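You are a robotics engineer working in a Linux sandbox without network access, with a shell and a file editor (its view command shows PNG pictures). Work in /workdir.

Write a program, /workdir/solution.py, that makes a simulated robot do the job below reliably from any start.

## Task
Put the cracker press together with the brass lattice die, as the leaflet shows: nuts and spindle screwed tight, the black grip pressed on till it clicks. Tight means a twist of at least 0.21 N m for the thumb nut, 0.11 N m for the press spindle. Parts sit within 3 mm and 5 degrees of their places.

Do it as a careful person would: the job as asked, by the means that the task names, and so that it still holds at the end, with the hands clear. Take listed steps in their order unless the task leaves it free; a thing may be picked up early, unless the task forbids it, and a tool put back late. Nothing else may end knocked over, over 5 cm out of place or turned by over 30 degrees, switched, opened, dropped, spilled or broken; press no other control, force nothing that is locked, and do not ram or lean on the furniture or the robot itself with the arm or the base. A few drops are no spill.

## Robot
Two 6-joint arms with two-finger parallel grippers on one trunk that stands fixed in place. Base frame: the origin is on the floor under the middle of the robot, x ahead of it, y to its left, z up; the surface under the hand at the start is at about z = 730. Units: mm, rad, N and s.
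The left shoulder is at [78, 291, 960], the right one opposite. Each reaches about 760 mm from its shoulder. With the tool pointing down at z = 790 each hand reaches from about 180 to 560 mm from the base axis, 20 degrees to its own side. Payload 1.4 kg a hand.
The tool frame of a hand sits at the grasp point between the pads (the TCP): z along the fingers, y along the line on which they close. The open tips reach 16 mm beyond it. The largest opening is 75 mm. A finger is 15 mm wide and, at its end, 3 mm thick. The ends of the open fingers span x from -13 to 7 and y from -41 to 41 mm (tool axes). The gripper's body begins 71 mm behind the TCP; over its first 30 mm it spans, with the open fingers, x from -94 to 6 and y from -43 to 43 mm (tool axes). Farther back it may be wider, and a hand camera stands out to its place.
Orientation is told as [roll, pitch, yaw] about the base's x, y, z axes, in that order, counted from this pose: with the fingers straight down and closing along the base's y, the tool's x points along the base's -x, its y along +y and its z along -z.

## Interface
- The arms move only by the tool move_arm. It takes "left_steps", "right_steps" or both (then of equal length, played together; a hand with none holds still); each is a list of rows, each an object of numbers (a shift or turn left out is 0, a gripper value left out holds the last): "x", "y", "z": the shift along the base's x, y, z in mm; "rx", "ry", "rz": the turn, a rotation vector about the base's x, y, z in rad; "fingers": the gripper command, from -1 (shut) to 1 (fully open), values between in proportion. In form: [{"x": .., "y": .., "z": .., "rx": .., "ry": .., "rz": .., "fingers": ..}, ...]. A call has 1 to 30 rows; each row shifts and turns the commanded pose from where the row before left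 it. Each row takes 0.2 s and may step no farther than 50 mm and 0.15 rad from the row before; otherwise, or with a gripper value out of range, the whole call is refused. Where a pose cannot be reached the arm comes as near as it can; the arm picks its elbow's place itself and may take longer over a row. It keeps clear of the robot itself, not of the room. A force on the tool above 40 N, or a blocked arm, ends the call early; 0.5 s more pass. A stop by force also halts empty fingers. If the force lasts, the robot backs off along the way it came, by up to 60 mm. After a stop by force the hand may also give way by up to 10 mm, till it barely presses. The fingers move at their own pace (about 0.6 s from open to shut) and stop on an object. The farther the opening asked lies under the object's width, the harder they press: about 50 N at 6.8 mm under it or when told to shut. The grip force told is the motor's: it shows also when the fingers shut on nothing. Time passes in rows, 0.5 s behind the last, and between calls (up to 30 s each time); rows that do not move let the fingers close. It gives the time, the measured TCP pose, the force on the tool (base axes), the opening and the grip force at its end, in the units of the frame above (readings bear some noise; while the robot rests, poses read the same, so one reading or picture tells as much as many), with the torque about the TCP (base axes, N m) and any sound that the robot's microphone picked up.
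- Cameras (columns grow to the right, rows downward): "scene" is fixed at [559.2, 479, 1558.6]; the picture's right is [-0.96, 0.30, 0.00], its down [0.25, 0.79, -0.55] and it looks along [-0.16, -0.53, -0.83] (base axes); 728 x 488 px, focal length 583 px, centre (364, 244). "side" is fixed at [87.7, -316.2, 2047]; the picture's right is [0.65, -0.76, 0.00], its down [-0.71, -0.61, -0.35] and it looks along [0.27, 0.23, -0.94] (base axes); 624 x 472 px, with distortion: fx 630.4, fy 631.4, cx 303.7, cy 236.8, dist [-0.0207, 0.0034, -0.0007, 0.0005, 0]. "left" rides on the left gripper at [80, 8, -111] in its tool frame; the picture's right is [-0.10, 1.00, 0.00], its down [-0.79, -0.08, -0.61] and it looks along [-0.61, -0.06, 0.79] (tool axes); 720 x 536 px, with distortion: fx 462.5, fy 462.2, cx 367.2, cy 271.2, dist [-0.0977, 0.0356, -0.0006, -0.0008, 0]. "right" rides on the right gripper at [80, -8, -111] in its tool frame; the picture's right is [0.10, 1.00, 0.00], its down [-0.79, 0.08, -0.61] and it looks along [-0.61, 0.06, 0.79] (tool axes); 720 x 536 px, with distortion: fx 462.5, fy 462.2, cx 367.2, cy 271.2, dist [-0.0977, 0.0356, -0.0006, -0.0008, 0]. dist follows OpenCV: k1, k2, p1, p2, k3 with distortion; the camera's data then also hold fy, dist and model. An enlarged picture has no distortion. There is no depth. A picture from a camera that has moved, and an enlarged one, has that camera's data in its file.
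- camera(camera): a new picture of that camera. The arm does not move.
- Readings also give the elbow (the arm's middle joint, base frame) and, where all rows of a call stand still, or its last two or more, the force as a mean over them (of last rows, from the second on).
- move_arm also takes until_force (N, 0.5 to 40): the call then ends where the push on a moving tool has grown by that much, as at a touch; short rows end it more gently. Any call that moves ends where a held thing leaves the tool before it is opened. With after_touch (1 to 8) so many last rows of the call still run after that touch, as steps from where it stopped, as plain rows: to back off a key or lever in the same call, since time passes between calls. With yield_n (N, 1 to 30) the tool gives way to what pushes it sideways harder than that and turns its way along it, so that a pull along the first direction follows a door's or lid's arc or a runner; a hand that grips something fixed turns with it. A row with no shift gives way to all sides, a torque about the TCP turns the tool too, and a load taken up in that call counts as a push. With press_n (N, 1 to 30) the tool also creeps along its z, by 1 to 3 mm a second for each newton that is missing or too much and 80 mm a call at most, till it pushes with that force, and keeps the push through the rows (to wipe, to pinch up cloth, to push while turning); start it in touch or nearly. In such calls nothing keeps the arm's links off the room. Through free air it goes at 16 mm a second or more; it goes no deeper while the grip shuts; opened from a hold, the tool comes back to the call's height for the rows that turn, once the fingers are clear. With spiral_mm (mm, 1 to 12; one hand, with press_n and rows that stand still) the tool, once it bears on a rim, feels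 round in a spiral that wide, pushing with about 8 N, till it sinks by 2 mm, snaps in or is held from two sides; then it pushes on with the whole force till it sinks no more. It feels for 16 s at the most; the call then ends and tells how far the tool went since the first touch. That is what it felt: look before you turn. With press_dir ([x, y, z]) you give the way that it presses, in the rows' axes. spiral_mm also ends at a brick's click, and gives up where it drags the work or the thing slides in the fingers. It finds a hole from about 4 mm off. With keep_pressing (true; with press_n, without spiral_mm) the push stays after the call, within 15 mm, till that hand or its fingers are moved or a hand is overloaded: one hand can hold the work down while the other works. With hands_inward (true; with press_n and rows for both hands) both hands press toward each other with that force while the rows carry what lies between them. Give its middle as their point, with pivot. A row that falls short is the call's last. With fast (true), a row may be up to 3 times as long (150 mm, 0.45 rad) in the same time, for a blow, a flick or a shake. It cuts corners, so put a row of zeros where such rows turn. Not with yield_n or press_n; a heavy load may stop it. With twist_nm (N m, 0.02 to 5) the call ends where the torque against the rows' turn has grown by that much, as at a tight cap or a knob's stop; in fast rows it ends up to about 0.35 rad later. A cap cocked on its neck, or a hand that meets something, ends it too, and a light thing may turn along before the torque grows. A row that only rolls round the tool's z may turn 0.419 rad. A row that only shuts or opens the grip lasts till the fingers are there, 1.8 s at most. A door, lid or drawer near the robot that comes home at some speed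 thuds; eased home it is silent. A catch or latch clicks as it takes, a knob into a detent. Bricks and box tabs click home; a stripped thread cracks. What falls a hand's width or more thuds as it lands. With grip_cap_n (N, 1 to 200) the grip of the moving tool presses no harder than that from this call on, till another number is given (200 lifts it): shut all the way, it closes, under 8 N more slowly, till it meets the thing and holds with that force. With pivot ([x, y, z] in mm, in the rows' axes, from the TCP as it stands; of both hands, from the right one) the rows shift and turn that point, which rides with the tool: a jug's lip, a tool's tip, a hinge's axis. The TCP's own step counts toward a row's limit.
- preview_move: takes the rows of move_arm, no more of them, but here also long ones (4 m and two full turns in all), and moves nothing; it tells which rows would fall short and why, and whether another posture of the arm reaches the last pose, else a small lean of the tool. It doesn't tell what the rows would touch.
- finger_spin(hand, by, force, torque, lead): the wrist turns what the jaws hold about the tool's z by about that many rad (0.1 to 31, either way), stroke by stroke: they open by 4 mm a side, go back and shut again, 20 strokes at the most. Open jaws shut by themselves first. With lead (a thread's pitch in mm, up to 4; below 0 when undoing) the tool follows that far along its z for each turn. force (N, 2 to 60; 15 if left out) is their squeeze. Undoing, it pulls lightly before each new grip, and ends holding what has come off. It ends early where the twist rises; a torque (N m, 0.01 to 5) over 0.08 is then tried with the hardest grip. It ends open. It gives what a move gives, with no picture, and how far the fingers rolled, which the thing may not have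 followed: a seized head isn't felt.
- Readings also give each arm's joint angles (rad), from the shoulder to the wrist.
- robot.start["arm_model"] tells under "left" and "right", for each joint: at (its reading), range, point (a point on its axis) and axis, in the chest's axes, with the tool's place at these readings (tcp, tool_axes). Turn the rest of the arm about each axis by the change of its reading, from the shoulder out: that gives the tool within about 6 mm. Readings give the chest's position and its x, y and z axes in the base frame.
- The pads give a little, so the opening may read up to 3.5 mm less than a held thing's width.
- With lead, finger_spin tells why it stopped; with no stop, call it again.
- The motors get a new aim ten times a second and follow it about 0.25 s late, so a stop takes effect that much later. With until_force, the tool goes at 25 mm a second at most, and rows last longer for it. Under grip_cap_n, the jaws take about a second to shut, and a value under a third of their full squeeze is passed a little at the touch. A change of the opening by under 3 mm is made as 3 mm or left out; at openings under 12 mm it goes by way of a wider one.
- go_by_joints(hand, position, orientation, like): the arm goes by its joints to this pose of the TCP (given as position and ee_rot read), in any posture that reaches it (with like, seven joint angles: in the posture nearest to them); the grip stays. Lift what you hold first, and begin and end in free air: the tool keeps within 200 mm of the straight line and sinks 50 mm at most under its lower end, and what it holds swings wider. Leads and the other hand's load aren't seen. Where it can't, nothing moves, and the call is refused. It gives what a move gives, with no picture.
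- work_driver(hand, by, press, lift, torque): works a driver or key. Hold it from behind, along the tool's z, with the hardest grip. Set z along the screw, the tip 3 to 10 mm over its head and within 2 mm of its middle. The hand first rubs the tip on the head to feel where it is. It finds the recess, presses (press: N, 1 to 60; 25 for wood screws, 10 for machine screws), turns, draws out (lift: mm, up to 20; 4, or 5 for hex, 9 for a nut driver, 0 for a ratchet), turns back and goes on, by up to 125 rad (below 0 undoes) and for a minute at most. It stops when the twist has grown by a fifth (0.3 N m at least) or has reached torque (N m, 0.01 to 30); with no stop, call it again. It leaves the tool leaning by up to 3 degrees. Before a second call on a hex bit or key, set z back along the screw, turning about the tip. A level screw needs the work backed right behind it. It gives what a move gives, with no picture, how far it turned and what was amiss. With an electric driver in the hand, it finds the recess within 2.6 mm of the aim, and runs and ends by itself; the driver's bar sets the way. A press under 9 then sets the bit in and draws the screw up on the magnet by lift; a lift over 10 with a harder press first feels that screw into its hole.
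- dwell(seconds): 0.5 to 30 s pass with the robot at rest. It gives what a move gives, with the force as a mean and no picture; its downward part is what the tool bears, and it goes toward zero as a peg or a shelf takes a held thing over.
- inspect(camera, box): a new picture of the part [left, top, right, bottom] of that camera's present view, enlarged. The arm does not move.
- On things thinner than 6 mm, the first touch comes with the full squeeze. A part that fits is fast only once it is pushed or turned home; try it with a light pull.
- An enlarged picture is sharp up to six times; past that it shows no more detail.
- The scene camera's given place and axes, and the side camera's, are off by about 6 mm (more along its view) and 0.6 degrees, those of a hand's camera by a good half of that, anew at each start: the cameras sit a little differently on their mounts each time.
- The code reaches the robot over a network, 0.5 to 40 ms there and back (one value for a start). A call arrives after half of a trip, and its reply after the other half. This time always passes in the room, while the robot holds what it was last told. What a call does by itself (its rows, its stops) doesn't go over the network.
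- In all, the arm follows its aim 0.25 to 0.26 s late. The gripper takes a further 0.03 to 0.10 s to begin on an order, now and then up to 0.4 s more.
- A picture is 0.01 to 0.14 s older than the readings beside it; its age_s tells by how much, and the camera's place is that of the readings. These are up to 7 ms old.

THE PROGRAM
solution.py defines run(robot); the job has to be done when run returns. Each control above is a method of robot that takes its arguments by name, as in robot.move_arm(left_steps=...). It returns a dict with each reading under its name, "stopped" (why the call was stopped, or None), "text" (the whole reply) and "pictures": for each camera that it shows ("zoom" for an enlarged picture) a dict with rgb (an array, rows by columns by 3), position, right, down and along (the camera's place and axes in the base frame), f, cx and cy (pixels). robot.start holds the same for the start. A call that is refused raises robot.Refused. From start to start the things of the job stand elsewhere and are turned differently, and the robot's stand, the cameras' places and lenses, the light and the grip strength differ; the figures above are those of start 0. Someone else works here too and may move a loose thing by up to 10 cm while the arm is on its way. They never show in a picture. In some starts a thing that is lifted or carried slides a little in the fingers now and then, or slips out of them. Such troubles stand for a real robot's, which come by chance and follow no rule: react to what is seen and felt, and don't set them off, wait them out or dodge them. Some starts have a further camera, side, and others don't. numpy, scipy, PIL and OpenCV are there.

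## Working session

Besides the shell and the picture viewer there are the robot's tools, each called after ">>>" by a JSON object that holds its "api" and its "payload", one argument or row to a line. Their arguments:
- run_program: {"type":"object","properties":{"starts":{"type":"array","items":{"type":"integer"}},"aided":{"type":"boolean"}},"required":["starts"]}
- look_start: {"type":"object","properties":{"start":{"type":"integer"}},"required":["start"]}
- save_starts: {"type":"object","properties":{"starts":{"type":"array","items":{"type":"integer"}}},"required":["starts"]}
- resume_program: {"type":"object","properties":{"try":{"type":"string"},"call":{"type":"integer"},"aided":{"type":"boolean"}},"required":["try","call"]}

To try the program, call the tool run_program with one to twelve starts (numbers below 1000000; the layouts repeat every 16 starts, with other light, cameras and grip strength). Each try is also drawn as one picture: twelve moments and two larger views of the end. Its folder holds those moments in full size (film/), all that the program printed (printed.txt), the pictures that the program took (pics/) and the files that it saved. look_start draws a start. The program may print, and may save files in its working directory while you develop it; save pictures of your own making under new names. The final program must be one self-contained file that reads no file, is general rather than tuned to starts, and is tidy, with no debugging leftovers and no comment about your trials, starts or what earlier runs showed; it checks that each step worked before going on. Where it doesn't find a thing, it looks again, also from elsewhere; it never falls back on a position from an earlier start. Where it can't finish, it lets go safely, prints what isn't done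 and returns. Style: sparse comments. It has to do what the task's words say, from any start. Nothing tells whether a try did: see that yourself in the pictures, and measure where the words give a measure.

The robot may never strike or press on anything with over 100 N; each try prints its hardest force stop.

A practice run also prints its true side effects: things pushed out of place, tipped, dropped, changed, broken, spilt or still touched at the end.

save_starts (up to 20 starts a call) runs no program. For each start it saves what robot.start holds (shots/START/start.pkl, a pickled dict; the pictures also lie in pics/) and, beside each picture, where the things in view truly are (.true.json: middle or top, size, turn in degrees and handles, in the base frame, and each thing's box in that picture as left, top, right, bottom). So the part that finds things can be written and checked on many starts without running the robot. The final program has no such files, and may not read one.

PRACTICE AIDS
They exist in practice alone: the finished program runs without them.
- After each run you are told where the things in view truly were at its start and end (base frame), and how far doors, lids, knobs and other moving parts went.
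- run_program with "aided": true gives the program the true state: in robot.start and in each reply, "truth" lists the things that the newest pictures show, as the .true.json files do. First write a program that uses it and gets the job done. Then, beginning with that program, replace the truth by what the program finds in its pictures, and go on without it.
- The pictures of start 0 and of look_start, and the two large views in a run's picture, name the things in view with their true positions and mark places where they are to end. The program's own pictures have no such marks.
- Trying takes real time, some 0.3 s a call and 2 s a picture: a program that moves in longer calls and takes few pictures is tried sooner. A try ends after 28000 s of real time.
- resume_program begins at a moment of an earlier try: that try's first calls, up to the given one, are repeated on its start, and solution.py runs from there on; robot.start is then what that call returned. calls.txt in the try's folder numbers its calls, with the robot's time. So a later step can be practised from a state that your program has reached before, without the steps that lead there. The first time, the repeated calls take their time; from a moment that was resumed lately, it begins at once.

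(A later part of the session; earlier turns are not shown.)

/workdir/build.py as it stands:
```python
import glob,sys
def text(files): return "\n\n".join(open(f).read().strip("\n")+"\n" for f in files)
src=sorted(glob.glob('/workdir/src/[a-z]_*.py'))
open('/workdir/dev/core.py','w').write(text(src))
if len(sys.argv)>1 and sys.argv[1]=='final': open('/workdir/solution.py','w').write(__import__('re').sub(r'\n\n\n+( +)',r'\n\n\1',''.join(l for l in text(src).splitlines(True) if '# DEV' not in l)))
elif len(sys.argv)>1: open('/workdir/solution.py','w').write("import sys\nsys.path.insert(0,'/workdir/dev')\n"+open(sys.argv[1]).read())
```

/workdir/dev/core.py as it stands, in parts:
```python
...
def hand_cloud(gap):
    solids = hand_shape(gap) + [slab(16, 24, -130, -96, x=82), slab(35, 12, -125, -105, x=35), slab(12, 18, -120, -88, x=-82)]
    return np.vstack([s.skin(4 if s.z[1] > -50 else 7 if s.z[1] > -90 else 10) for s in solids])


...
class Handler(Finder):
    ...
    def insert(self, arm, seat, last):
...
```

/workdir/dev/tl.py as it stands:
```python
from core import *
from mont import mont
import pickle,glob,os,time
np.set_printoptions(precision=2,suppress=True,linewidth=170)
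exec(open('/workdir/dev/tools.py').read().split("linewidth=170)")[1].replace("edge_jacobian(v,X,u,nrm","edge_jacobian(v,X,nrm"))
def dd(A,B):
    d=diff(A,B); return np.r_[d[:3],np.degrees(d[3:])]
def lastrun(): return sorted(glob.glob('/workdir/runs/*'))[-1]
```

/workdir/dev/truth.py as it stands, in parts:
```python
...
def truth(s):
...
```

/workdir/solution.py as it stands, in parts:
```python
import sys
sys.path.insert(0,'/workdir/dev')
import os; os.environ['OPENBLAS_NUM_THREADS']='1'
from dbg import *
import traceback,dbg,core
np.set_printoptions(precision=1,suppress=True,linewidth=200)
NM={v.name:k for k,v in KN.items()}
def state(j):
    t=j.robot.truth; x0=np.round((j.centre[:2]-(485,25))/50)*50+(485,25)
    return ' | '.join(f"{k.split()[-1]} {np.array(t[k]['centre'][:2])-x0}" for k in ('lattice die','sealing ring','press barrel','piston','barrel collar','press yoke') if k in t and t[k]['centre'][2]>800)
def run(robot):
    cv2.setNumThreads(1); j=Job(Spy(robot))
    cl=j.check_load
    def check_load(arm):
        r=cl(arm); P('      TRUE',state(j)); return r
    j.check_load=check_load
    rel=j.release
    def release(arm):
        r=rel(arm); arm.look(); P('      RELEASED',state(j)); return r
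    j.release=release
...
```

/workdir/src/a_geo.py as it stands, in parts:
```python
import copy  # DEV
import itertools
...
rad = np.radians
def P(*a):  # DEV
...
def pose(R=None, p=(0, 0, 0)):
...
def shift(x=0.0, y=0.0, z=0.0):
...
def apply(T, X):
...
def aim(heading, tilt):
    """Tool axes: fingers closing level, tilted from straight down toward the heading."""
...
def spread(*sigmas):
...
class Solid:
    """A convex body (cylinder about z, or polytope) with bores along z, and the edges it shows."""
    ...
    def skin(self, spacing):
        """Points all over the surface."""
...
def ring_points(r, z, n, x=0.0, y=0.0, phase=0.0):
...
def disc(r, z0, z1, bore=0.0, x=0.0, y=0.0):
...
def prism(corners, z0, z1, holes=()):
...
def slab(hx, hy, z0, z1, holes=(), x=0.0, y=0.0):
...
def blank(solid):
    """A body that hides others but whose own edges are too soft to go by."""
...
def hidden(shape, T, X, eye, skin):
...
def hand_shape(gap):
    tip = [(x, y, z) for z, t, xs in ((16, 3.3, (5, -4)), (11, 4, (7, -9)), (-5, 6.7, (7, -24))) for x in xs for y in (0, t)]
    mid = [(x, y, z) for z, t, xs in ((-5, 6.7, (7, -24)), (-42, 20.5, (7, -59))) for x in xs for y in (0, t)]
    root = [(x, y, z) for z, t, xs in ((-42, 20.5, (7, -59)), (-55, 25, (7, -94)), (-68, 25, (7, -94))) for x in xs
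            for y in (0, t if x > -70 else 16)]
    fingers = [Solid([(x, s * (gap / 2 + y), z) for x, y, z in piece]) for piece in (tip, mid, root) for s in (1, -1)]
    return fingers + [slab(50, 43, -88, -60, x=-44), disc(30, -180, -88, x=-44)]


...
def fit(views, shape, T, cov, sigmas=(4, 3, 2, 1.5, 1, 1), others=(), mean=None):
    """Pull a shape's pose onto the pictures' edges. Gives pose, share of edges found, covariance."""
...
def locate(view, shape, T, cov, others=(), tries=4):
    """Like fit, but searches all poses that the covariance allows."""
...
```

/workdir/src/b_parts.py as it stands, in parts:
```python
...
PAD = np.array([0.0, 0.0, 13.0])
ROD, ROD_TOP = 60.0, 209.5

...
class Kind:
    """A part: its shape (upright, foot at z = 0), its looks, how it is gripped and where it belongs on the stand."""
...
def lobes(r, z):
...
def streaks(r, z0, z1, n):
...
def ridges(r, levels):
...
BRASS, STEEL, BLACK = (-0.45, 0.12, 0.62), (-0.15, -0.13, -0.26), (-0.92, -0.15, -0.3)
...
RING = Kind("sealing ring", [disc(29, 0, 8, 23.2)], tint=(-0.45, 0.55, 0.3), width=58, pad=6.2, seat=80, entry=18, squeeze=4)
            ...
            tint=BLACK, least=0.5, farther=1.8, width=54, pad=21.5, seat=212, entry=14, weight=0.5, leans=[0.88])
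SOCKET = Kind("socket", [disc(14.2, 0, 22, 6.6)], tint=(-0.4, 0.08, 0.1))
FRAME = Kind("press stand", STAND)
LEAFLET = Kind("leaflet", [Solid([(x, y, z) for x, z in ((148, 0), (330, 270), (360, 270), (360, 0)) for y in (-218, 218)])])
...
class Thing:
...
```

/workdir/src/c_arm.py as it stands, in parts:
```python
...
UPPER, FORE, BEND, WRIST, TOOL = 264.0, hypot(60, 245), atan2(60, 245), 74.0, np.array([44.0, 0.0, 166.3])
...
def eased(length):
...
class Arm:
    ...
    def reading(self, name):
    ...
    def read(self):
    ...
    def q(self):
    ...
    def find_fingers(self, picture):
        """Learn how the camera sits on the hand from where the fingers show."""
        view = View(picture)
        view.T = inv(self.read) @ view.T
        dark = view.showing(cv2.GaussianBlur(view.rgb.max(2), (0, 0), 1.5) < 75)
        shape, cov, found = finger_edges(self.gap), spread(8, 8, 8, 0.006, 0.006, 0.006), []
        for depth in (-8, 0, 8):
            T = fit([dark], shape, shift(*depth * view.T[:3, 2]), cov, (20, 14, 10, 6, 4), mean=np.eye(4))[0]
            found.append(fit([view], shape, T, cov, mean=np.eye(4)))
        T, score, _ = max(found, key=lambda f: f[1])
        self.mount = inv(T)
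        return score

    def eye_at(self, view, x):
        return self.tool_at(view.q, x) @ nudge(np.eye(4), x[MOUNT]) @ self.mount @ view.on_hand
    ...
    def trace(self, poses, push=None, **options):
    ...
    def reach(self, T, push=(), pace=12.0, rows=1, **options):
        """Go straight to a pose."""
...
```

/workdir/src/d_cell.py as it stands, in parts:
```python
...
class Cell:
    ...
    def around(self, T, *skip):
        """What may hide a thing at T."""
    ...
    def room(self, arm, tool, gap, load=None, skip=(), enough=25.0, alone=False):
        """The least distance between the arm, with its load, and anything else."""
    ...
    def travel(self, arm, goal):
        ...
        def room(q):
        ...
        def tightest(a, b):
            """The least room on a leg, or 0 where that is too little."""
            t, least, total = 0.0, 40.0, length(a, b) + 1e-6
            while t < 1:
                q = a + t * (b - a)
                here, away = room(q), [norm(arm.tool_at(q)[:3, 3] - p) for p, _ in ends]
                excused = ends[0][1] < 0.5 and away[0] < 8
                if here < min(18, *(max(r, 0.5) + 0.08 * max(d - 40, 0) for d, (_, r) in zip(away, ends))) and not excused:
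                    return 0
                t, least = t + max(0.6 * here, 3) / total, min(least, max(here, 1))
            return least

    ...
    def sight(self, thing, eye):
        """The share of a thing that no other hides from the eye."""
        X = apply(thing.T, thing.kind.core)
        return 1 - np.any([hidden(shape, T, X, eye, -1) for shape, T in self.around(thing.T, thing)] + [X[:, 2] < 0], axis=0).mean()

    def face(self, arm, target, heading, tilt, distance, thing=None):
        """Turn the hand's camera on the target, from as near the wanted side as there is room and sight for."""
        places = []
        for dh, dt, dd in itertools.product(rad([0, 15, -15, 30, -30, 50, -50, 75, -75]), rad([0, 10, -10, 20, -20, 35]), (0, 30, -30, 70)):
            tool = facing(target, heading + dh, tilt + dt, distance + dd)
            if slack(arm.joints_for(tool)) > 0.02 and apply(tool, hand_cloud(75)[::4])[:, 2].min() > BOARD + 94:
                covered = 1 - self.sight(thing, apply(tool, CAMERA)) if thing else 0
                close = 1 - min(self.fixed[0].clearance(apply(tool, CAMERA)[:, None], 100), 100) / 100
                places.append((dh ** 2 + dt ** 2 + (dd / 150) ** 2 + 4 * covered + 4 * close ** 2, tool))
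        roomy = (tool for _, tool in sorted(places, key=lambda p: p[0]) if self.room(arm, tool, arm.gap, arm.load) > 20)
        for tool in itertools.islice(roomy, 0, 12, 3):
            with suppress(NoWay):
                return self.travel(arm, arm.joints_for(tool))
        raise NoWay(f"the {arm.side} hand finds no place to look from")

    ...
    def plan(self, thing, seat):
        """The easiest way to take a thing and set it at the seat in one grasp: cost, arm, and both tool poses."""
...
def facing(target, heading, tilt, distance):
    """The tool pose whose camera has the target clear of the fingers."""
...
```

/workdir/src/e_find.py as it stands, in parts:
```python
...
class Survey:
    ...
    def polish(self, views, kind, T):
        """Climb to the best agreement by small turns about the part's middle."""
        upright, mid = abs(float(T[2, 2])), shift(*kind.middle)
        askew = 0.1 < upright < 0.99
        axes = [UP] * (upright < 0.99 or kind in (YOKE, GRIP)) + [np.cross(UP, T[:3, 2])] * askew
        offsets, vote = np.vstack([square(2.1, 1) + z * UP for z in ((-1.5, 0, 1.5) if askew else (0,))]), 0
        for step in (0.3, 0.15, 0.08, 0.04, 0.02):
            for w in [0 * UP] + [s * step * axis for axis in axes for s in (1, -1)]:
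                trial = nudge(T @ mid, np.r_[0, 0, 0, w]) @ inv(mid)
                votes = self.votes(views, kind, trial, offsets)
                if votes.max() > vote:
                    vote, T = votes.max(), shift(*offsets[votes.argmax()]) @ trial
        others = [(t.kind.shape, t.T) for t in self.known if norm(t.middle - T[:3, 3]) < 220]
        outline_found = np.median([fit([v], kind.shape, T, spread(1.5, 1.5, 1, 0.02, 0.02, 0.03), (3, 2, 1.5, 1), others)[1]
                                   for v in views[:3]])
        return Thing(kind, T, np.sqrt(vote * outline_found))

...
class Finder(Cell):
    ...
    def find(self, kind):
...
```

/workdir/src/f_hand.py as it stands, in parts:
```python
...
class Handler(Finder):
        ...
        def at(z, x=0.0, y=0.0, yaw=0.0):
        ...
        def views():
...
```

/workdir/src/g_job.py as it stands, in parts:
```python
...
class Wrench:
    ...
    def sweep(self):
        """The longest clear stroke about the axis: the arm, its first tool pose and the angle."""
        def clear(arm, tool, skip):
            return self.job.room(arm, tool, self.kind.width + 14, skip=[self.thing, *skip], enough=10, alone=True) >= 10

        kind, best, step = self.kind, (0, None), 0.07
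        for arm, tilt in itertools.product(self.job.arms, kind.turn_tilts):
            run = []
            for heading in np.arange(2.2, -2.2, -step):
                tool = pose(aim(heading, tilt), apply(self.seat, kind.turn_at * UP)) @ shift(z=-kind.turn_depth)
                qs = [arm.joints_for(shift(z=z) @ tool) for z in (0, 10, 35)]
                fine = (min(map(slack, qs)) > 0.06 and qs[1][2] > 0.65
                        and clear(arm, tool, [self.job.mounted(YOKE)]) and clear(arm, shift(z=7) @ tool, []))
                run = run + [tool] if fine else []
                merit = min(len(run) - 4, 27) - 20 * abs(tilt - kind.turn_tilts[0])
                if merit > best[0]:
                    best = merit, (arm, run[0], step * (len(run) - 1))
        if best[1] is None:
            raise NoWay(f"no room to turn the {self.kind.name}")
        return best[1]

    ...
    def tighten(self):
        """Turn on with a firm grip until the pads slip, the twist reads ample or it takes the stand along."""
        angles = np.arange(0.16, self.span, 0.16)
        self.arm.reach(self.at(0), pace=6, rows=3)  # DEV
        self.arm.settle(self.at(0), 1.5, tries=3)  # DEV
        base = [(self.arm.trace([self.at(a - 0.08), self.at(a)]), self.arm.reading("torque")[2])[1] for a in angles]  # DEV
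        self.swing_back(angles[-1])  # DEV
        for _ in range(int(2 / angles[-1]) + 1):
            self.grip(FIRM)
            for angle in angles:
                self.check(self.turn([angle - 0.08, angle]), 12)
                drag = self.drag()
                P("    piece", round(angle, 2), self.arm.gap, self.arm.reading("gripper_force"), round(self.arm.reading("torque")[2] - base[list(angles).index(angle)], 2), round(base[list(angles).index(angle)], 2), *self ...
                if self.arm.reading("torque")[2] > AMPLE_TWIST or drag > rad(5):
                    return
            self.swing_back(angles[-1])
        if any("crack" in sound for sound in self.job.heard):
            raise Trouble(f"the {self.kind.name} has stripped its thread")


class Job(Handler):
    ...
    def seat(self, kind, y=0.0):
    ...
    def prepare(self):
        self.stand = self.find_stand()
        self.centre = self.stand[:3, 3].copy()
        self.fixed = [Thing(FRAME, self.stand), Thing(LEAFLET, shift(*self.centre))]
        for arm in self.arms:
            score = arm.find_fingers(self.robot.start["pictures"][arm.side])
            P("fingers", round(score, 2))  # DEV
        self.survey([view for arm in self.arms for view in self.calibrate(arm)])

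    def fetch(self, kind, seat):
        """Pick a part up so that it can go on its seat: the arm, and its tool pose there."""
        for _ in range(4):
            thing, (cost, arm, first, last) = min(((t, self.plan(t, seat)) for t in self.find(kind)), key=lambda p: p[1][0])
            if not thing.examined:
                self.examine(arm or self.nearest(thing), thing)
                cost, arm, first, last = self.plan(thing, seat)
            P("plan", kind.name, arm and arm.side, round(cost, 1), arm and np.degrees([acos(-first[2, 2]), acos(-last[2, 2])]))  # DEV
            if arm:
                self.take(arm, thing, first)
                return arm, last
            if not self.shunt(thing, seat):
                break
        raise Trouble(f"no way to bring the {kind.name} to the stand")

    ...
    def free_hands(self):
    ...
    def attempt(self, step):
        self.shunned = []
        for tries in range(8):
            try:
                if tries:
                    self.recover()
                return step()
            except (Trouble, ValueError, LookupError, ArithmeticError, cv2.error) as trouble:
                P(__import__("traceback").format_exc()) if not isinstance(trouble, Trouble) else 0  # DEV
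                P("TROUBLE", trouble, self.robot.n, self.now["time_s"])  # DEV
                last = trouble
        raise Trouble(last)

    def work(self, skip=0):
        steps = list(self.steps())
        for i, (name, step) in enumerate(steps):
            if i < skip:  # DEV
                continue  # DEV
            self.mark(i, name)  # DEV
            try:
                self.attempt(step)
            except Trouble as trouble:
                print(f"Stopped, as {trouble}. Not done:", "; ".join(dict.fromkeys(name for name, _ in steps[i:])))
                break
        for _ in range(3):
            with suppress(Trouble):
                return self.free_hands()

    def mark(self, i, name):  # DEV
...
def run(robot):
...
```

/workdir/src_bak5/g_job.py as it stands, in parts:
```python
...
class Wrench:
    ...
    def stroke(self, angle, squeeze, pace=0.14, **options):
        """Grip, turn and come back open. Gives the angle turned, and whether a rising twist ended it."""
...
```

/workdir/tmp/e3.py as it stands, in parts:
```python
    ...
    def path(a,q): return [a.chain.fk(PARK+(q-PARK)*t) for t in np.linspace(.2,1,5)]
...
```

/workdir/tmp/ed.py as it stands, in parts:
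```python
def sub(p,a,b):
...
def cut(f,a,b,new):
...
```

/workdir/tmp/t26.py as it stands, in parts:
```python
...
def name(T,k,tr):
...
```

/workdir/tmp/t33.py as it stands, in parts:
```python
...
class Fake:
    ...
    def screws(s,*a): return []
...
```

```bash
cd /workdir; cat dev/dbg.py
```

```text
from tl import *
import core
LOG=None
def P(*a):
    global LOG
    if LOG is None: LOG=open('log.txt','w')
    print(*a,file=LOG,flush=True)
class Spy:
    def __init__(s,robot,n=0): s.r=robot; s.Refused=robot.Refused; s.n=n; s.start=robot.start; s.truth={}; s.note(robot.start); s.rec=[]
    def note(s,r):
        for t in r.get('truth') or []:
            k=t['name']
            if k=='thumb nut': continue
            s.truth[k]=t
        if r.get('truth'):
            n=[t for t in r['truth'] if t['name']=='thumb nut']
            s.nuts=list({tuple(t['centre']):t for t in n}.values())
    def __getattr__(s,name):
        def f(**kw):
            s.n+=1
            r=getattr(s.r,name)(**kw); s.note(r)
            if r.get('stopped'): P('   STOP',s.n,name,r['stopped'])
            return r
        return f
def tp(spy,name):
    t=spy.truth[name]; return t['centre'],t['yaw'],t['tilt']
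def checkpoint(cell,name,extra=None):
    r=cell.robot; cell.robot=None; now=cell.now; cell.now={k:v for k,v in now.items() if k!='pictures'}
    pickle.dump((r.n,cell,extra),open(f'ck_{name}.pkl','wb')); cell.robot=r; cell.now=now; P('CHECKPOINT',name,r.n,'t',cell.now['time_s'])
def restore(robot,path):
    n,cell,extra=pickle.load(open(path,'rb')); cell.robot=Spy(robot,n); cell.now.update(robot.start)
    for a in cell.arms:
        if not hasattr(a,'goal'): a.goal,a.trim,a.push=a.chain.ik(a.cmd),np.zeros(6),np.zeros(6)
    return cell,extra
def keep(name,obj): pickle.dump(obj,open(name+'.pkl','wb'))
def shot(name,v,items=(),scale=1,gamma=.8): cv2.imwrite(name+'.png',draw(v,list(items),scale,None,gamma)[...,::-1])
KN=dict(zip('lattice die,star die,sealing ring,press barrel,piston,barrel collar,press yoke,thumb nut,press spindle,hand grip'.split(','),(DIE,STAR,RING,BARREL,PISTON,COLLAR,YOKE,NUT,SPINDLE,GRIP)))
def truepose(t):
    k=KN[t['name']]
    T=shift(*t['centre'])@spin(rad(t['yaw']))
    if t['tilt']>45: T=T@spin(pi/2)@tip(pi/2)
    return T@shift(*-k.middle)
def setup(robot):
    spy=Spy(robot); c=Cell(spy); t=spy.truth['star die']['centre']
    c.stand=shift(t[0]+135,t[1]-240,742); c.things=[Thing(FRAME,c.stand),Thing(LEAFLET,c.stand),Thing(SOCKET,c.stand@shift(82,-151))]
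    c.things+=[Thing(KN[t['name']],truepose(t)) for t in list(spy.truth.values())+spy.nuts if t['name'] in KN]
    for a in c.arms:
        P('fingers',a.find_fingers(robot.start['pictures'][a.side]))
    for a in c.arms: c.travel(a,PARK)
    for a in c.arms:
        target=apply(c.stand,(0,0,90)); d=target-a.chain.base; h0=atan2(d[1],d[0])
        for dh,tilt,dist in((0,20,330),(35,35,300),(-35,35,300),(0,50,260),(0,10,260)):
            q=a.joints_for(facing(target,h0+rad(dh),rad(tilt),dist))
            if slack(q)<0 or c.room(a,a.tool_at(q),75)<20: P('skip',dh,tilt); continue
            c.travel(a,q); v=a.look(); T0=v.T; s=a.anchor(v,STAND,c.stand,c.around(c.stand,c.things[0])); P(a.side,round(s,2),dd(T0,v.T))
        c.travel(a,PARK)
    return c
def box_of(view,X,margin=12):
    uv=view.pixel(X); lo,hi=uv.min(0)-margin,uv.max(0)+margin; size=np.array([view.w,view.h])
    k=np.clip(((hi-lo)/size).max(),1/6,1); a=np.clip((lo+hi-k*size)/2,0,size*(1-k))
    return [int(x) for x in(*a,*(a+k*size))]
def pick(c,thing,seat,rise,tag=''):
    k=thing.kind; cost,a,A,B=c.plan(thing,seat,rise); P('plan',k.name,a.side,round(cost,1),np.degrees(atan2(-A[2,0],-A[2,2])))
    o=c.other(a)
    if norm(o.q-PARK)>.2: c.travel(o,PARK)
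    G=inv(thing.T)@A; a.fingers(min(75,k.width+12),grip_cap_n=k.squeeze); c.travel(a,a.joints_for(shift(z=k.hover)@A))
    for i in range(2):
        v=a.look(); cov=a.doubt(v,thing.T)+spread(3,3,.1,.001,.001,.05)
        T,s,_=locate(v,k.shape,thing.T,cov,c.around(thing.T,thing)); P('  seen',round(s,2),dd(T,thing.T)); thing.T=T
        goal=shift(*(T[:3,3]-(A@inv(G))[:3,3]))@A
        if k.sides: goal=T@G
        if i==0: a.reach(goal)
        a.settle(goal,1.,tries=4); P('  at',dd(a.tool,goal))
    a.fingers(0); P('  gap',a.gap,a.reading('gripper_force')); held=inv(a.tool)@thing.T; held[1,3]-=(held@shift(z=k.pad))[1,3]
    c.things.remove(thing); a.load=Thing(k,held); a.reach(shift(z=k.hover+10)@a.tool);P('  lag',(a.goal-a.q)*1e3,'unit',a.chain.jacobian(a.q)[2]/STIFFNESS*1e3); a.P[PLAY,PLAY]+=np.diag(PLAY_SIZE**2)
    v=a.look(); z=a.look(box_of(v,apply(a.tool@held,k.cloud))); keep('hand'+tag,(v,z,held))
    T,s,cov=locate(z,k.shape,a.tool@held,spread(1.5,1.5,1.5,.02,.02,.02)); shot('hand'+tag,z,[(k.shape,T)],2)
    P('  in hand',round(s,2),dd(inv(a.tool)@T,held),np.sqrt(np.diag(cov)),a.gap); a.load.T=inv(a.tool)@T
    return a,B@inv(G)

def seer(c,a,seat):
    k=a.load.kind
    def see(tag,save=False):
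        v=a.look(); T,s,_=locate(v,k.shape,a.tool@a.load.T,spread(.7,.7,.7,.01,.01,.01)); v.covers.append((k.shape,T))
        held=inv(a.tool)@T; s2=a.anchor(v,STAND,c.stand,c.around(c.stand,c.things[0]))
        if save: shot(tag,v,[(k.shape,a.tool@held),(STAND,c.stand)],2)
        P(tag,round(s,2),round(s2,2),'held',dd(held,a.load.T)[[0,1,2,4]],'err',dd(a.tool@held,seat),'F',a.reading('wrist_force'),'lag',np.round((a.goal-a.q)*1e3))
        return v
    return see
def getv(f):
    v,items=pickle.load(open(f,'rb')); v.tone=cv2.GaussianBlur(16*np.sqrt(v.rgb.astype(np.float32)+8),(0,0),.7); return v,items
def sheet(files,cols=3,w=520,crop=None,fn='/workdir/tmp/a.png',gamma=.8):
    ims=[]
    for f in files:
        v,items=getv(f); im=draw(v,[i for i in items if any(s.lines or s.circle for s in i[0])],2,None,gamma)
        ims.append(im if crop is None else im[crop[1]*2:crop[3]*2,crop[0]*2:crop[2]*2])
    mont(ims,cols,w,fn,[os.path.basename(f)[:-4] for f in files])
def nut_truth(c,p):
    t=min(c.robot.nuts,key=lambda t:norm(np.array(t['centre'])-p)); return t['centre'],t['yaw'],t['tilt']
def wrench(a):
    q=a.q; tau=STIFFNESS*(a.chain.ik(a.cmd)-q); return np.linalg.solve(a.chain.jacobian(q).T,tau)*(1,1,1,1e-3,1e-3,1e-3)
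def retone(v):
    v.tone=cv2.GaussianBlur(16*np.sqrt(v.rgb.astype(np.float32)+8),(0,0),.7); return v
def snap(name,view,items):
    v=view.lean(); v.rgb=cv2.imencode('.jpg',v.rgb,[1,95])[1]; cov=v.covers; v.covers=[(v.gap,cov[0][1]),(75,cov[1][1])]
    names={id(k.shape):k for k in (*PARTS,FRAME)}; keep(name,(v,[(names.get(id(s),'Y'),T) for s,T in items]))
def getv(f):
    v,items=pickle.load(open(f,'rb')); v.rgb=cv2.imdecode(v.rgb,1); v.covers=[(hand_shape(g),T) for g,T in v.covers]
    return retone(v),[(YOKED if k=='Y' else k.shape,T) for k,T in items]
def _screws(s,seat):
    out=[]
    if 'press yoke' in s.truth:
        y=s.truth['press yoke']; out.append(('yoke',y['centre'][2],y.get('tilt')))
        out+=[(t['centre'][2],t.get('yaw'),t.get('tilt')) for t in sorted(getattr(s,'nuts',[]),key=lambda t:-t['centre'][1]) if t['centre'][2]>900]
        t=s.truth.get('press spindle')
        if t and t['centre'][2]>900: out.append(('sp',t['centre'][2],t.get('yaw'),t.get('tilt')))
    return out
Spy.screws=_screws
def retone(v):
    for k in ('tone','grain'): v.__dict__.pop(k,None)
    return v
def slim(view):
    v=view.lean(); v.rgb=cv2.imencode('.jpg',v.rgb,[1,95])[1]; v.covers=[(v.gap,v.covers[0][1]),(75,v.covers[1][1])]; return v
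def fat(v):
    v.rgb=cv2.imdecode(v.rgb,1); v.covers=[(hand_shape(g),T) for g,T in v.covers]; return v
def stash(name,stand,fixed,loose,views): keep(name,(stand,fixed,loose,[slim(v) for v in views]))
def unstash(f):
    a,b,c,V=pickle.load(open(f,'rb')); return a,b,c,[fat(v) for v in V]
```

```bash
cd /workdir; python3 - <<'E'
import glob,numpy as np
for f in sorted(glob.glob('runs/047_*/log.txt')):
    rows=[];out=[]
    def fl():
        global rows
        if rows:
            a=np.array(rows); raw=a[:,3]+a[:,4]; i=np.argmax(raw>.5) if (raw>.5).any() else None
            out.append('%s base %.2f..%.2f'%(step,a[:,4].min(),a[:,4].max())+(' stop@%d net %.2f'%(i,a[:i+1,3].max()) if i is not None else ' net %.2f'%a[:,3].max()))
        rows=[]
    for l in open(f):
        if l.startswith('    piece'): rows.append([float(x) for x in l.split('[')[0].split()[1:]])
        elif l.startswith('====='): fl(); step=l.split()[1]
        elif l.startswith('sweep'): fl()
    fl(); print(f[9:16],' | '.join(out[:4]))
E
grep -h "piece" runs/047_start65/log.txt | sed -n 14,26p | cut -c1-70
```

```text
start64 13 base 0.00..0.12 stop@4 net 0.78 | 14 base 0.02..0.14 stop@1 net 0.51 | 16 base 0.04..0.15 stop@5 net 0.55
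start65 13 base 0.00..0.14 stop@2 net 0.51 | 14 base 0.01..0.12 net 0.43 | 16 base 0.00..0.11 net 0.33
start66 13 base 0.01..0.13 net 0.33 | 14 base 0.03..0.08 stop@1 net 0.44 | 16 base -0.01..0.09 net 0.37 | 16 base 0.04..0.12 net 0.37
start68 13 base 0.00..0.14 stop@0 net 0.46 | 14 base -0.02..0.14 net 0.46 | 16 base 0.04..0.09 stop@2 net 0.44
start71 13 base 0.00..0.10 net 0.39 | 14 base 0.02..0.10 net 0.43 | 16 base 0.08..0.11 stop@0 net 0.51
start72 13 base 0.04..0.11 stop@3 net 0.53 | 14 base -0.03..0.57 stop@12 net 0.51 | 16 base -0.02..0.15 net 0.41
start76 13 base 0.03..0.13 stop@1 net 0.47 | 14 base 0.02..0.10 stop@12 net 0.45 | 16 base -0.04..0.12 stop@3 net 0.45 | 16 base 0.01..0.13 stop@3 net 0.60
start78 13 base -0.01..0.11 stop@5 net 0.51 | 14 base -0.08..0.13 net 0.51 | 16 base 0.04..0.13 stop@7 net 0.44
start80 13 base 0.00..0.11 net 0.35 | 14 base 0.05..0.15 net 0.40 | 16 base -0.03..0.13 net 0.43
start84 13 base 0.02..0.10 stop@2 net 0.48 | 14 base 0.02..0.12 stop@10 net 0.49 | 16 base 0.07..0.15 stop@2 net 0.49
start87 13 base -0.01..0.08 stop@1 net 0.46 | 14 base 0.02..0.11 net 0.42 | 16 base 0.04..0.11 net 0.27
start88 13 base 0.06..0.14 stop@2 net 0.44
    piece 0.16 27.9 31.4 0.18 0.01 0.63 [-0.49  0.69 -0.27] None []
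    piece 0.32 28.5 34.8 0.43 0.07 0.51 [-0.89  0.07 -0.55] None []
    piece 0.48 29.1 35.4 0.21 0.12 0.66 [-0.15  2.27 -0.59] None []
    piece 0.64 28.5 32.4 0.05 0.06 0.61 [-0.4   1.53 -0.72] None []
    piece 0.8 27.9 35.2 -0.03 0.05 0.57 [-0.7   0.87 -1.13] None []
    piece 0.96 28.5 37.8 0.32 0.1 0.47 [-0.73  0.72 -0.92] None []
    piece 1.12 29.1 34.5 0.22 0.01 0.61 [ 1.08  2.13 -0.83] None []
    piece 1.28 28.2 29.3 -0.03 0.08 0.64 [ 1.83  2.71 -0.99] None []
    piece 1.44 27.9 33.6 0.19 0.02 0.55 [ 0.53  2.29 -0.79] None []
    piece 1.6 28.5 37.6 0.26 0.09 0.56 [ 4.47  2.53 -3.41] None []
    piece 1.76 29.1 35.4 0.12 0.1 0.59 [0.97 0.88 0.08] None []
    piece 1.92 28.2 30.5 -0.06 0.08 0.74 [ 1.52  1.26 -0.9 ] None []
    piece 2.08 27.9 29.1 0.05 0.09 0.67 [ 1.    0.91 -1.03] None []
```

```bash
cd /workdir; grep -h "^fingers" runs/04[37]_*/log.txt | awk '{print $2}' | sort -n | tr '\n' ' '; echo; cp -r src src_bak8; python3 build.py final; python3 -m pyflakes solution.py 2>&1 | head; wc solution.py; awk 'length>120' solution.py | wc -l; awk 'length>125{print FILENAME":"FNR": "length}' solution.py; grep -n "#" solution.py | grep -v "\-\-\-\-" | cut -c1-170; python3 -c "import pycodestyle" 
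```

```text
0.5 0.51 0.51 0.52 0.52 0.52 0.53 0.53 0.53 0.53 0.54 0.54 0.54 0.54 0.55 0.55 0.55 0.55 0.55 0.55 0.56 0.56 0.56 0.57 0.57 0.57 0.57 0.58 0.58 0.59 0.59 0.59 0.6 0.6 0.6 0.61 0.61 0.62 0.62 0.62 0.62 0.63 0.66 0.67 0.68 0.69 0.71 0.72 
python3.13: No module named pyflakes
 2078 12158 94102 solution.py
26
solution.py:232: 126
solution.py:503: 129
solution.py:508: 126
solution.py:1008: 132
solution.py:1013: 140
solution.py:1231: 129
solution.py:1266: 127
solution.py:1471: 135
solution.py:1762: 127
487:# Tints: logarithms of brightness, red over green and green over blue, against the board's.
548:# What the readings miss: joint offsets, joint play, sag per mm of lever, base shift, camera mount.
816:            row = np.r_[np.round(d[:3] / n, 1), d[3:] / n]  # the robot takes shifts in tenths of a millimetre
1772:# Grip forces (N). On a screw the pads slip at 0.01 to 0.015 N m a newton, which sets the twist.
1774:AMPLE_TWIST = 0.5  # N m as read, the joints' friction includedgrep: warning: stray \ before -
grep: warning: stray \ before -
grep: warning: stray \ before -
Traceback (most recent call last):
  File "<string>", line 1, in <module>
    import pycodestyle
ModuleNotFoundError: No module named 'pycodestyle'
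```

```bash
cd /workdir; awk 'length>120{print FNR": "$0}' solution.py; cat tmp/ed.py
```

```text
209:         if s.opaque and (((s.centre - P) ** 2).sum(1) - np.einsum("ij,ij->i", s.centre - P, D) ** 2 < s.radius ** 2).any():
222:     tip = [(x, y, z) for z, t, xs in ((16, 3.3, (5, -4)), (11, 4, (7, -9)), (-5, 6.7, (7, -24))) for x in xs for y in (0, t)]
232:     solids = hand_shape(gap) + [slab(16, 24, -130, -96, x=82), slab(35, 12, -125, -105, x=35), slab(12, 18, -120, -88, x=-82)]
492: RING = Kind("sealing ring", [disc(29, 0, 8, 23.2)], tint=(-0.45, 0.55, 0.3), width=58, pad=6.2, seat=80, entry=18, squeeze=4)
503: SPINDLE = Kind("spindle", [disc(5.9, 0, 21), disc(14, 21, 42), disc(6, 42, 58)], tint=STEEL, lies=pi / 2, least=0.3, farther=1.8,
505:                width=28, pad=31.5, seat=168, entry=23.5, weight=1.2, depth=8, tilt=rad(65), drop=11, sunk=4.5, pitch=1.75,
508:                      blank(prism(ring_points(23, 0, 12), 26, 29.4)), lobes(27.2, 16.7), lobes(27.2, 26.4), lobes(24.3, 29.5)],
512: LEAFLET = Kind("leaflet", [Solid([(x, y, z) for x, z in ((148, 0), (330, 270), (360, 270), (360, 0)) for y in (-218, 218)])])
581:         wrist = [20 + UPPER * sin(a) + FORE * sin(b) + WRIST * sin(c), 0, UPPER * cos(a) + FORE * cos(b) + WRIST * cos(c)]
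621:         return np.array([0, UPPER * sin(a) + FORE * sin(b) + hand, FORE * sin(b) + hand, hand, -36 * cos(q[4]) * cos(c), 0])
678:         """Joint angles within their range: where a pose is out of reach, the pads keep their place and the tool leans."""
968:                 if here < min(18, *(max(r, 0.5) + 0.08 * max(d - 40, 0) for d, (_, r) in zip(away, ends))) and not excused:
1008:         return 1 - np.any([hidden(shape, T, X, eye, -1) for shape, T in self.around(thing.T, thing)] + [X[:, 2] < 0], axis=0).mean()
1013:         for dh, dt, dd in itertools.product(rad([0, 15, -15, 30, -30, 50, -50, 75, -75]), rad([0, 10, -10, 20, -20, 35]), (0, 30, -30, 70)):
1098:     ways = [(tilt, shift(z=kind.pad) @ pose(aim(0, tilt)) @ shift(z=-kind.depth)) for tilt in rad(np.arange(-130, 131, 5))]
1103:     """Tool poses with one hold on a part at T, all round it, whose fingers close level and point no higher than level."""
1231:         views = [v for v in self.views if norm(X.mean(0) - v.eye) < 540 and sample(v.flow, v.pixel(X[::37]))[:, 2].mean() > 0.08]
1266:         thing = max((self.polish(views, kind, T) for vote, T in found[:3] if vote >= found[0][0] - 0.2), key=lambda t: t.merit)
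1286:         outline_found = np.median([fit([v], kind.shape, T, spread(1.5, 1.5, 1, 0.02, 0.02, 0.03), (3, 2, 1.5, 1), others)[1]
1471:         gone = [t for t in self.loose if t is not thing and not refutations(t, self.refuted) and any(self.missed(v, t) for v in views)]
1521:         wide = kind is GRIP and all(self.room(arm, shift(z=z) @ tool, 75, skip=[thing], alone=True) > 6 for z in (0, 15, 30))
1588:         modes = np.array([[*4 * x, 0, 0, 0], [*4 * z, 0, 0, 0], 0.12 * np.r_[np.cross(y, T[:3, 3] - apply(tool, PAD)), y]])
1762:             T, score, _ = locate(view, kind.shape, shift(z=4) @ due.T, doubt + spread(4, 4, 4, 0.1, 0.1, 0), self.around(seat))
1852:         self.arm.trace([self.at(angle, 3), self.at(angle, 6)] + [self.at((1 - t) * angle, 6) for t in eased(angle / 0.14)])
1926:             thing, (cost, arm, first, last) = min(((t, self.plan(t, seat)) for t in self.find(kind)), key=lambda p: p[1][0])
1962:         return min((t for t in self.fixed if t.kind is kind), key=lambda t: norm(t.T[:3, 3] - self.seat(kind, y)[:3, 3]))
def sub(p,a,b):
    p='/workdir/src/'+p; s=open(p).read(); assert s.count(a)>=1,(p,a); open(p,'w').write(s.replace(a,b))
def cut(f,a,b,new):
    s=open('/workdir/src/'+f).read(); i=s.index(a); j=s.index(b,i); open('/workdir/src/'+f,'w').write(s[:i]+new+s[j:])
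```

```bash
cd /workdir/tmp; cat > p14.py <<'E'
from ed import *
A,B,C,D,E,F,G='a_geo.py b_parts.py c_arm.py d_cell.py e_find.py f_hand.py g_job.py'.split()
sub(A,'import copy  # DEV','"""Puts the cracker press together, finding the parts by their edges in the pictures of the hand cameras."""\nimport copy')
sub(A,'''        if s.opaque and (((s.centre - P) ** 2).sum(1) - np.einsum("ij,ij->i", s.centre - P, D) ** 2 < s.radius ** 2).any():
''','''        way = s.centre - P
        if s.opaque and ((way ** 2).sum(1) - np.einsum("ij,ij->i", way, D) ** 2 < s.radius ** 2).any():
''')
cut(A,'    tip = [(x, y, z) for z, t, xs','    return fingers + [slab(50','''    levels = [(16, 3.3, (5, -4)), (11, 4, (7, -9)), (-5, 6.7, (7, -24)),
              (-42, 20.5, (7, -59)), (-55, 25, (7, -94)), (-68, 25, (7, -94))]
    pieces = [[(x, y, z) for z, thick, xs in piece for x in xs for y in (0, thick if x > -70 else 16)]
              for piece in (levels[:3], levels[2:4], levels[3:])]
    fingers = [Solid([(x, s * (gap / 2 + y), z) for x, y, z in piece]) for piece in pieces for s in (1, -1)]
''')
cut(A,'    solids = hand_shape(gap) + [slab(16','\n\n\n# -----','''    extras = [slab(16, 24, -130, -96, x=82), slab(35, 12, -125, -105, x=35), slab(12, 18, -120, -88, x=-82)]
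    return np.vstack([s.skin(4 if s.z[1] > -50 else 7 if s.z[1] > -90 else 10) for s in hand_shape(gap) + extras])''')
sub(B,'tint=(-0.45, 0.55, 0.3), width=58','tint=(-0.45, 0.55, 0.3),\n            width=58')
cut(B,'SPINDLE = Kind(','SOCKET = Kind','''SPINDLE = Kind("spindle", [disc(5.9, 0, 21), disc(14, 21, 42), disc(6, 42, 58)], tint=STEEL, least=0.3, farther=1.8,
               marks=streaks(14, 22, 41, 14) + streaks(6, 44, 57, 7) + ridges(6.4, range(2, 19, 3)),
               width=28, pad=31.5, seat=168, entry=23.5, weight=1.2, depth=8, tilt=rad(65), drop=11, sunk=4.5,
               pitch=1.75, turn_at=38, turn_depth=6, turn_tilts=rad([57, 50, 65, 42]),
               lies=pi / 2, ends=[(9, 12), (51, 12)])
GRIP = Kind("grip", [disc(12.7, 0, 16), blank(prism(ring_points(26.5, 0, 12), 16.7, 26.4)),
                     blank(prism(ring_points(23, 0, 12), 26, 29.4)),
                     lobes(27.2, 16.7), lobes(27.2, 26.4), lobes(24.3, 29.5)],
            tint=BLACK, least=0.5, farther=1.8, width=54, pad=21.5, seat=212, entry=14, weight=0.5, leans=[0.88])
''')
sub(B,'(360, 0)) for y in (-218, 218)])])','(360, 0))\n                                  for y in (-218, 218)])])')
sub(C,'''        wrist = [20 + UPPER * sin(a) + FORE * sin(b) + WRIST * sin(c), 0, UPPER * cos(a) + FORE * cos(b) + WRIST * cos(c)]
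''','''        wrist = [20 + UPPER * sin(a) + FORE * sin(b) + WRIST * sin(c), 0,
                 UPPER * cos(a) + FORE * cos(b) + WRIST * cos(c)]
''')
sub(C,'''        return np.array([0, UPPER * sin(a) + FORE * sin(b) + hand, FORE * sin(b) + hand, hand, -36 * cos(q[4]) * cos(c), 0])
''','''        fore = FORE * sin(b) + hand
        return np.array([0, UPPER * sin(a) + fore, fore, hand, -36 * cos(q[4]) * cos(c), 0])
''')
sub(C,'"""Joint angles within their range: where a pose is out of reach, the pads keep their place and the tool leans."""','"""Joint angles within their range: out of reach, the pads keep their place and the tool leans."""')
sub(C,'''        T, score, _ = max(found, key=lambda f: f[1])
        self.mount = inv(T)
        return score
''','''        T, score, _ = max(found, key=lambda f: f[1])
        P("fingers", round(score, 2))  # DEV
        if score > 0.3:
            self.mount = inv(T)
''')
sub(G,'''            score = arm.find_fingers(self.robot.start["pictures"][arm.side])
            P("fingers", round(score, 2))  # DEV
''','''            arm.find_fingers(self.robot.start["pictures"][arm.side])
''')
sub(D,'''                excused = ends[0][1] < 0.5 and away[0] < 8
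                if here < min(18, *(max(r, 0.5) + 0.08 * max(d - 40, 0) for d, (_, r) in zip(away, ends))) and not excused:
''','''                needed = min(18, *(max(r, 0.5) + 0.08 * max(d - 40, 0) for d, (_, r) in zip(away, ends)))
                if here < needed and not (ends[0][1] < 0.5 and away[0] < 8):
''')
cut(D,'        X = apply(thing.T, thing.kind.core)\n        return 1 - np.any','\n\n    def face','''        X = apply(thing.T, thing.kind.core)
        covered = np.zeros(len(X), bool)
        for shape, T in self.around(thing.T, thing):
            covered |= hidden(shape, T, X, eye, -1)
        return 1 - covered.mean()''')
sub(D,'''        places = []
        for dh, dt, dd in itertools.product(rad([0, 15, -15, 30, -30, 50, -50, 75, -75]), rad([0, 10, -10, 20, -20, 35]), (0, 30, -30, 70)):
            tool = facing(target, heading + dh, tilt + dt, distance + dd)
''','''        places, swings, tilts = [], rad([0, 15, -15, 30, -30, 50, -50, 75, -75]), rad([0, 10, -10, 20, -20, 35])
        for dh, dt, back in itertools.product(swings, tilts, (0, 30, -30, 70)):
            tool = facing(target, heading + dh, tilt + dt, distance + back)
''')
sub(D,'(dd / 150) ** 2','(back / 150) ** 2')
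sub(D,'''    ways = [(tilt, shift(z=kind.pad) @ pose(aim(0, tilt)) @ shift(z=-kind.depth)) for tilt in rad(np.arange(-130, 131, 5))]
''','''    tilts = rad(np.arange(-130, 131, 5))
    ways = [(tilt, shift(z=kind.pad) @ pose(aim(0, tilt)) @ shift(z=-kind.depth)) for tilt in tilts]
''')
sub(D,'"""Tool poses with one hold on a part at T, all round it, whose fingers close level and point no higher than level."""','"""Tool poses all round a part at T with one hold on it, whose fingers close level and do not point up."""')
sub(E,'''        views = [v for v in self.views if norm(X.mean(0) - v.eye) < 540 and sample''','''        views = [v for v in self.views
                 if norm(X.mean(0) - v.eye) < 540 and sample''')
sub(E,'''        thing = max((self.polish(views, kind, T) for vote, T in found[:3] if vote >= found[0][0] - 0.2), key=lambda t: t.merit)
''','''        polished = (self.polish(views, kind, T) for vote, T in found[:3] if vote >= found[0][0] - 0.2)
        thing = max(polished, key=lambda t: t.merit)
''')
cut(E,'        outline_found = np.median(','        return Thing(kind, T, np.sqrt','''        doubt = spread(1.5, 1.5, 1, 0.02, 0.02, 0.03)
        outline_found = np.median([fit([v], kind.shape, T, doubt, (3, 2, 1.5, 1), others)[1] for v in views[:3]])
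''')
sub(E,'''        gone = [t for t in self.loose if t is not thing and not refutations''','''        gone = [t for t in self.loose
                if t is not thing and not refutations''')
sub(F,'''        wide = kind is GRIP and all(self.room(arm, shift(z=z) @ tool, 75, skip=[thing], alone=True) > 6 for z in (0, 15, 30))
''','''        wide = kind is GRIP and all(self.room(arm, shift(z=z) @ tool, 75, skip=[thing], alone=True) > 6
                                    for z in (0, 15, 30))
''')
sub(F,'''        modes = np.array([[*4 * x, 0, 0, 0], [*4 * z, 0, 0, 0], 0.12 * np.r_[np.cross(y, T[:3, 3] - apply(tool, PAD)), y]])
''','''        swing = np.r_[np.cross(y, T[:3, 3] - apply(tool, PAD)), y]
        modes = np.array([[*4 * x, 0, 0, 0], [*4 * z, 0, 0, 0], 0.12 * swing])
''')
sub(F,'''            T, score, _ = locate(view, kind.shape, shift(z=4) @ due.T, doubt + spread(4, 4, 4, 0.1, 0.1, 0), self.around(seat))
''','''            wider = doubt + spread(4, 4, 4, 0.1, 0.1, 0)
            T, score, _ = locate(view, kind.shape, shift(z=4) @ due.T, wider, self.around(seat))
''')
sub(G,'''        self.arm.trace([self.at(angle, 3), self.at(angle, 6)] + [self.at((1 - t) * angle, 6) for t in eased(angle / 0.14)])
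''','''        back = [self.at((1 - t) * angle, 6) for t in eased(angle / 0.14)]
        self.arm.trace([self.at(angle, 3), self.at(angle, 6), *back])
''')
sub(G,'''            thing, (cost, arm, first, last) = min(((t, self.plan(t, seat)) for t in self.find(kind)), key=lambda p: p[1][0])
''','''            plans = {thing: self.plan(thing, seat) for thing in self.find(kind)}
            thing = min(plans, key=lambda t: plans[t][0])
            _, arm, first, last = plans[thing]
''')
sub(G,'                cost, arm, first, last = self.plan(thing, seat)\n','                _, arm, first, last = self.plan(thing, seat)\n')
sub(G,'arm and arm.side, round(cost, 1),','arm and arm.side, round(_, 1),')
sub(G,'''        return min((t for t in self.fixed if t.kind is kind), key=lambda t: norm(t.T[:3, 3] - self.seat(kind, y)[:3, 3]))
''','''        place = self.seat(kind, y)[:3, 3]
        return min((t for t in self.fixed if t.kind is kind), key=lambda t: norm(t.T[:3, 3] - place))
''')
cut(G,'        self.arm.reach(self.at(0), pace=6, rows=3)  # DEV','        for _ in range(int(2 / angles','')
cut(G,'                P("    piece"','                if self.arm.reading("torque")[2] > AMPLE','                P("    piece", round(angle, 2), self.arm.gap, self.arm.reading("gripper_force"), self.arm.reading("torque")[2], 0, *self.note, self.job.robot.truth.get("press stand", {}).get("yaw"), self.job.robot.screws(0)[1:])  # DEV\n')
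sub(G,'''    def work(self, skip=0):''','''    def work(self):''')
sub(G,'if i < skip:  # DEV','if i < getattr(self, "skip", 0):  # DEV')
sub(G,'except (Trouble, ValueError, LookupError, ArithmeticError, cv2.error) as trouble:','except FAULTS as trouble:')
sub(G,'''            with suppress(Trouble):
                return self.free_hands()
''','''            with suppress(*FAULTS):
                return self.free_hands()
        print("Not done: move the hands clear")
''')
sub(G,'''AMPLE_TWIST = 0.5  # N m as read, the joints' friction included
''','''AMPLE_TWIST = 0.5  # N m as read, the joints' friction included
FAULTS = Trouble, ValueError, LookupError, ArithmeticError, cv2.error
''')
E
python3 p14.py; cd ..; python3 build.py final; awk 'length>120{print FNR": "$0}' solution.py
cat > tmp/lint.py <<'E'
import ast,re,sys,builtins,collections
src=open('/workdir/solution.py').read(); t=ast.parse(src)
words=collections.Counter(re.findall(r'[A-Za-z_]\w*',src))
for n in ast.walk(t):
    if isinstance(n,(ast.FunctionDef,ast.ClassDef)) and words[n.name]<2 and not n.name.startswith('__'): print('unused def',n.name)
    if isinstance(n,(ast.Import,ast.ImportFrom)):
        for a in n.names:
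            if words[a.asname or a.name]<2: print('unused import',a.name)
    if isinstance(n,ast.Attribute) and isinstance(n.ctx,ast.Store):
        if not any(isinstance(m,ast.Attribute) and m.attr==n.attr and isinstance(m.ctx,ast.Load) for m in ast.walk(t)): print('attr never read',n.attr,n.lineno)
top=set(dir(builtins))
for n in t.body:
    for m in ([n] if isinstance(n,(ast.FunctionDef,ast.ClassDef)) else ast.walk(n)):
        if isinstance(m,(ast.FunctionDef,ast.ClassDef)): top.add(m.name)
        elif isinstance(m,ast.Name) and isinstance(m.ctx,ast.Store):
            top.add(m.id)
            if words[m.id]<2: print('unused global',m.id)
        elif isinstance(m,ast.alias): top.add(m.asname or m.name)
def fns(b):
    for n in b:
        if isinstance(n,ast.FunctionDef): yield n
        elif isinstance(n,ast.ClassDef): yield from fns(n.body)
for f in fns(t.body):
    st={m.id for m in ast.walk(f) if isinstance(m,ast.Name) and isinstance(m.ctx,ast.Store)}|{m.arg for m in ast.walk(f) if isinstance(m,ast.arg)}|{m.name for m in ast.walk(f) if isinstance(m,(ast.FunctionDef,ast.ExceptHandler)) and m is not f and m.name}
    ld={m.id for m in ast.walk(f) if isinstance(m,ast.Name) and isinstance(m.ctx,ast.Load)}
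    if st-ld-{'_','self'}: print('unused in',f.name,st-ld-{'_','self'})
    if ld-st-top: print('UNDEFINED in',f.name,ld-st-top)
    sh=(st&top)-set(dir(builtins))-{'_'}
    if sh: print('shadow in',f.name,sh)
E
python3 tmp/lint.py
```

```text
unused global ROD_TOP
shadow in shift {'z', 'x', 'y'}
shadow in blocks {'x', 'y'}
shadow in distance {'x', 'y'}
shadow in tube_span {'x', 'y'}
shadow in ring_points {'z', 'x', 'y'}
shadow in disc {'z', 'x', 'y'}
shadow in prism {'z'}
shadow in slab {'x', 'y'}
shadow in outline {'z', 'x', 'y'}
shadow in finger_edges {'z', 'x', 'y'}
shadow in hand_shape {'z', 'x', 'y'}
shadow in pixel {'x', 'y'}
shadow in on_level {'z'}
shadow in lobes {'z'}
shadow in ridges {'z'}
shadow in ik {'z', 'x', 'y'}
shadow in tool_at {'x'}
shadow in eye_at {'x'}
shadow in slope {'x'}
shadow in seeming {'x'}
shadow in carrying {'x'}
shadow in learn {'x'}
shadow in strain {'z'}
shadow in easiest {'z'}
shadow in seek_stand {'x', 'y'}
shadow in stood {'x', 'y'}
shadow in rests {'z'}
shadow in places {'x', 'y'}
shadow in polish {'z'}
shadow in threaded_end {'z', 'x', 'y'}
shadow in peer {'x', 'y'}
shadow in survey {'x', 'y'}
shadow in grasp {'z'}
shadow in slide_doubt {'z', 'x', 'y'}
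shadow in insert {'z', 'x', 'y'}
shadow in free_spots {'z', 'x', 'y'}
shadow in __init__ {'y'}
shadow in sweep {'run', 'z'}
shadow in seat {'y'}
shadow in make_way {'y'}
shadow in place {'y'}
shadow in mounted {'y'}
shadow in screw {'y'}
shadow in steps {'y'}
```

```bash
cd /workdir/tmp; cat > p15.py <<'E'
from ed import *
sub('b_parts.py','ROD, ROD_TOP = 60.0, 209.5','ROD = 60.0')
sub('g_job.py','            run = []\n','            stroke = []\n')
sub('g_job.py','run = run + [tool] if fine else []','stroke = stroke + [tool] if fine else []')
sub('g_job.py','min(len(run) - 4, 27)','min(len(stroke) - 4, 27)')
sub('g_job.py','(arm, run[0], step * (len(run) - 1))','(arm, stroke[0], step * (len(stroke) - 1))')
E
python3 p15.py; cd ..; python3 build.py final; python3 tmp/lint.py | grep -v shadow; grep -n ROD_TOP dev/*.py tmp/t33.py
cat src_bak8/[a-z]_*.py > tmp/oldcore.py; cd tmp; python3 - <<'E'
import sys; sys.path.insert(0,'/workdir')
import oldcore as o, solution as s, numpy as np
for g in (0,30,75): print(np.array_equal(o.hand_cloud(g),s.hand_cloud(g)), all(np.array_equal(a.points,b.points) for a,b in zip(o.hand_shape(g),s.hand_shape(g))))
for k in 'SPINDLE GRIP RING LEAFLET'.split():
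    a,b=vars(getattr(o,k)),vars(getattr(s,k)); print(k,set(a)==set(b),[n for n in a if n not in('shape','plain','marks') and not np.array_equal(a[n],b[n])])
E
time python3 t33.py 33 39 2>&1 | tail -8 | cut -c1-200
```

```text
True True
True True
True True
SPINDLE True []
GRIP True []
RING True []
LEAFLET True []
33 2 cpu 19 sim 1407
39 2 cpu 15 sim 1424
real	0m34.449s
user	0m34.398s
sys	0m0.028s
```

```bash
cd /workdir; python3 build.py final; cp solution.py tmp/final_v1.py; grep -n "open(\|pickle\|DEV\|print(" solution.py
```

```text
2092:                print(f"Stopped, as {trouble}. Not done:", "; ".join(dict.fromkeys(name for name, _ in steps[i:])))
2097:        print("Not done: move the hands clear")
```

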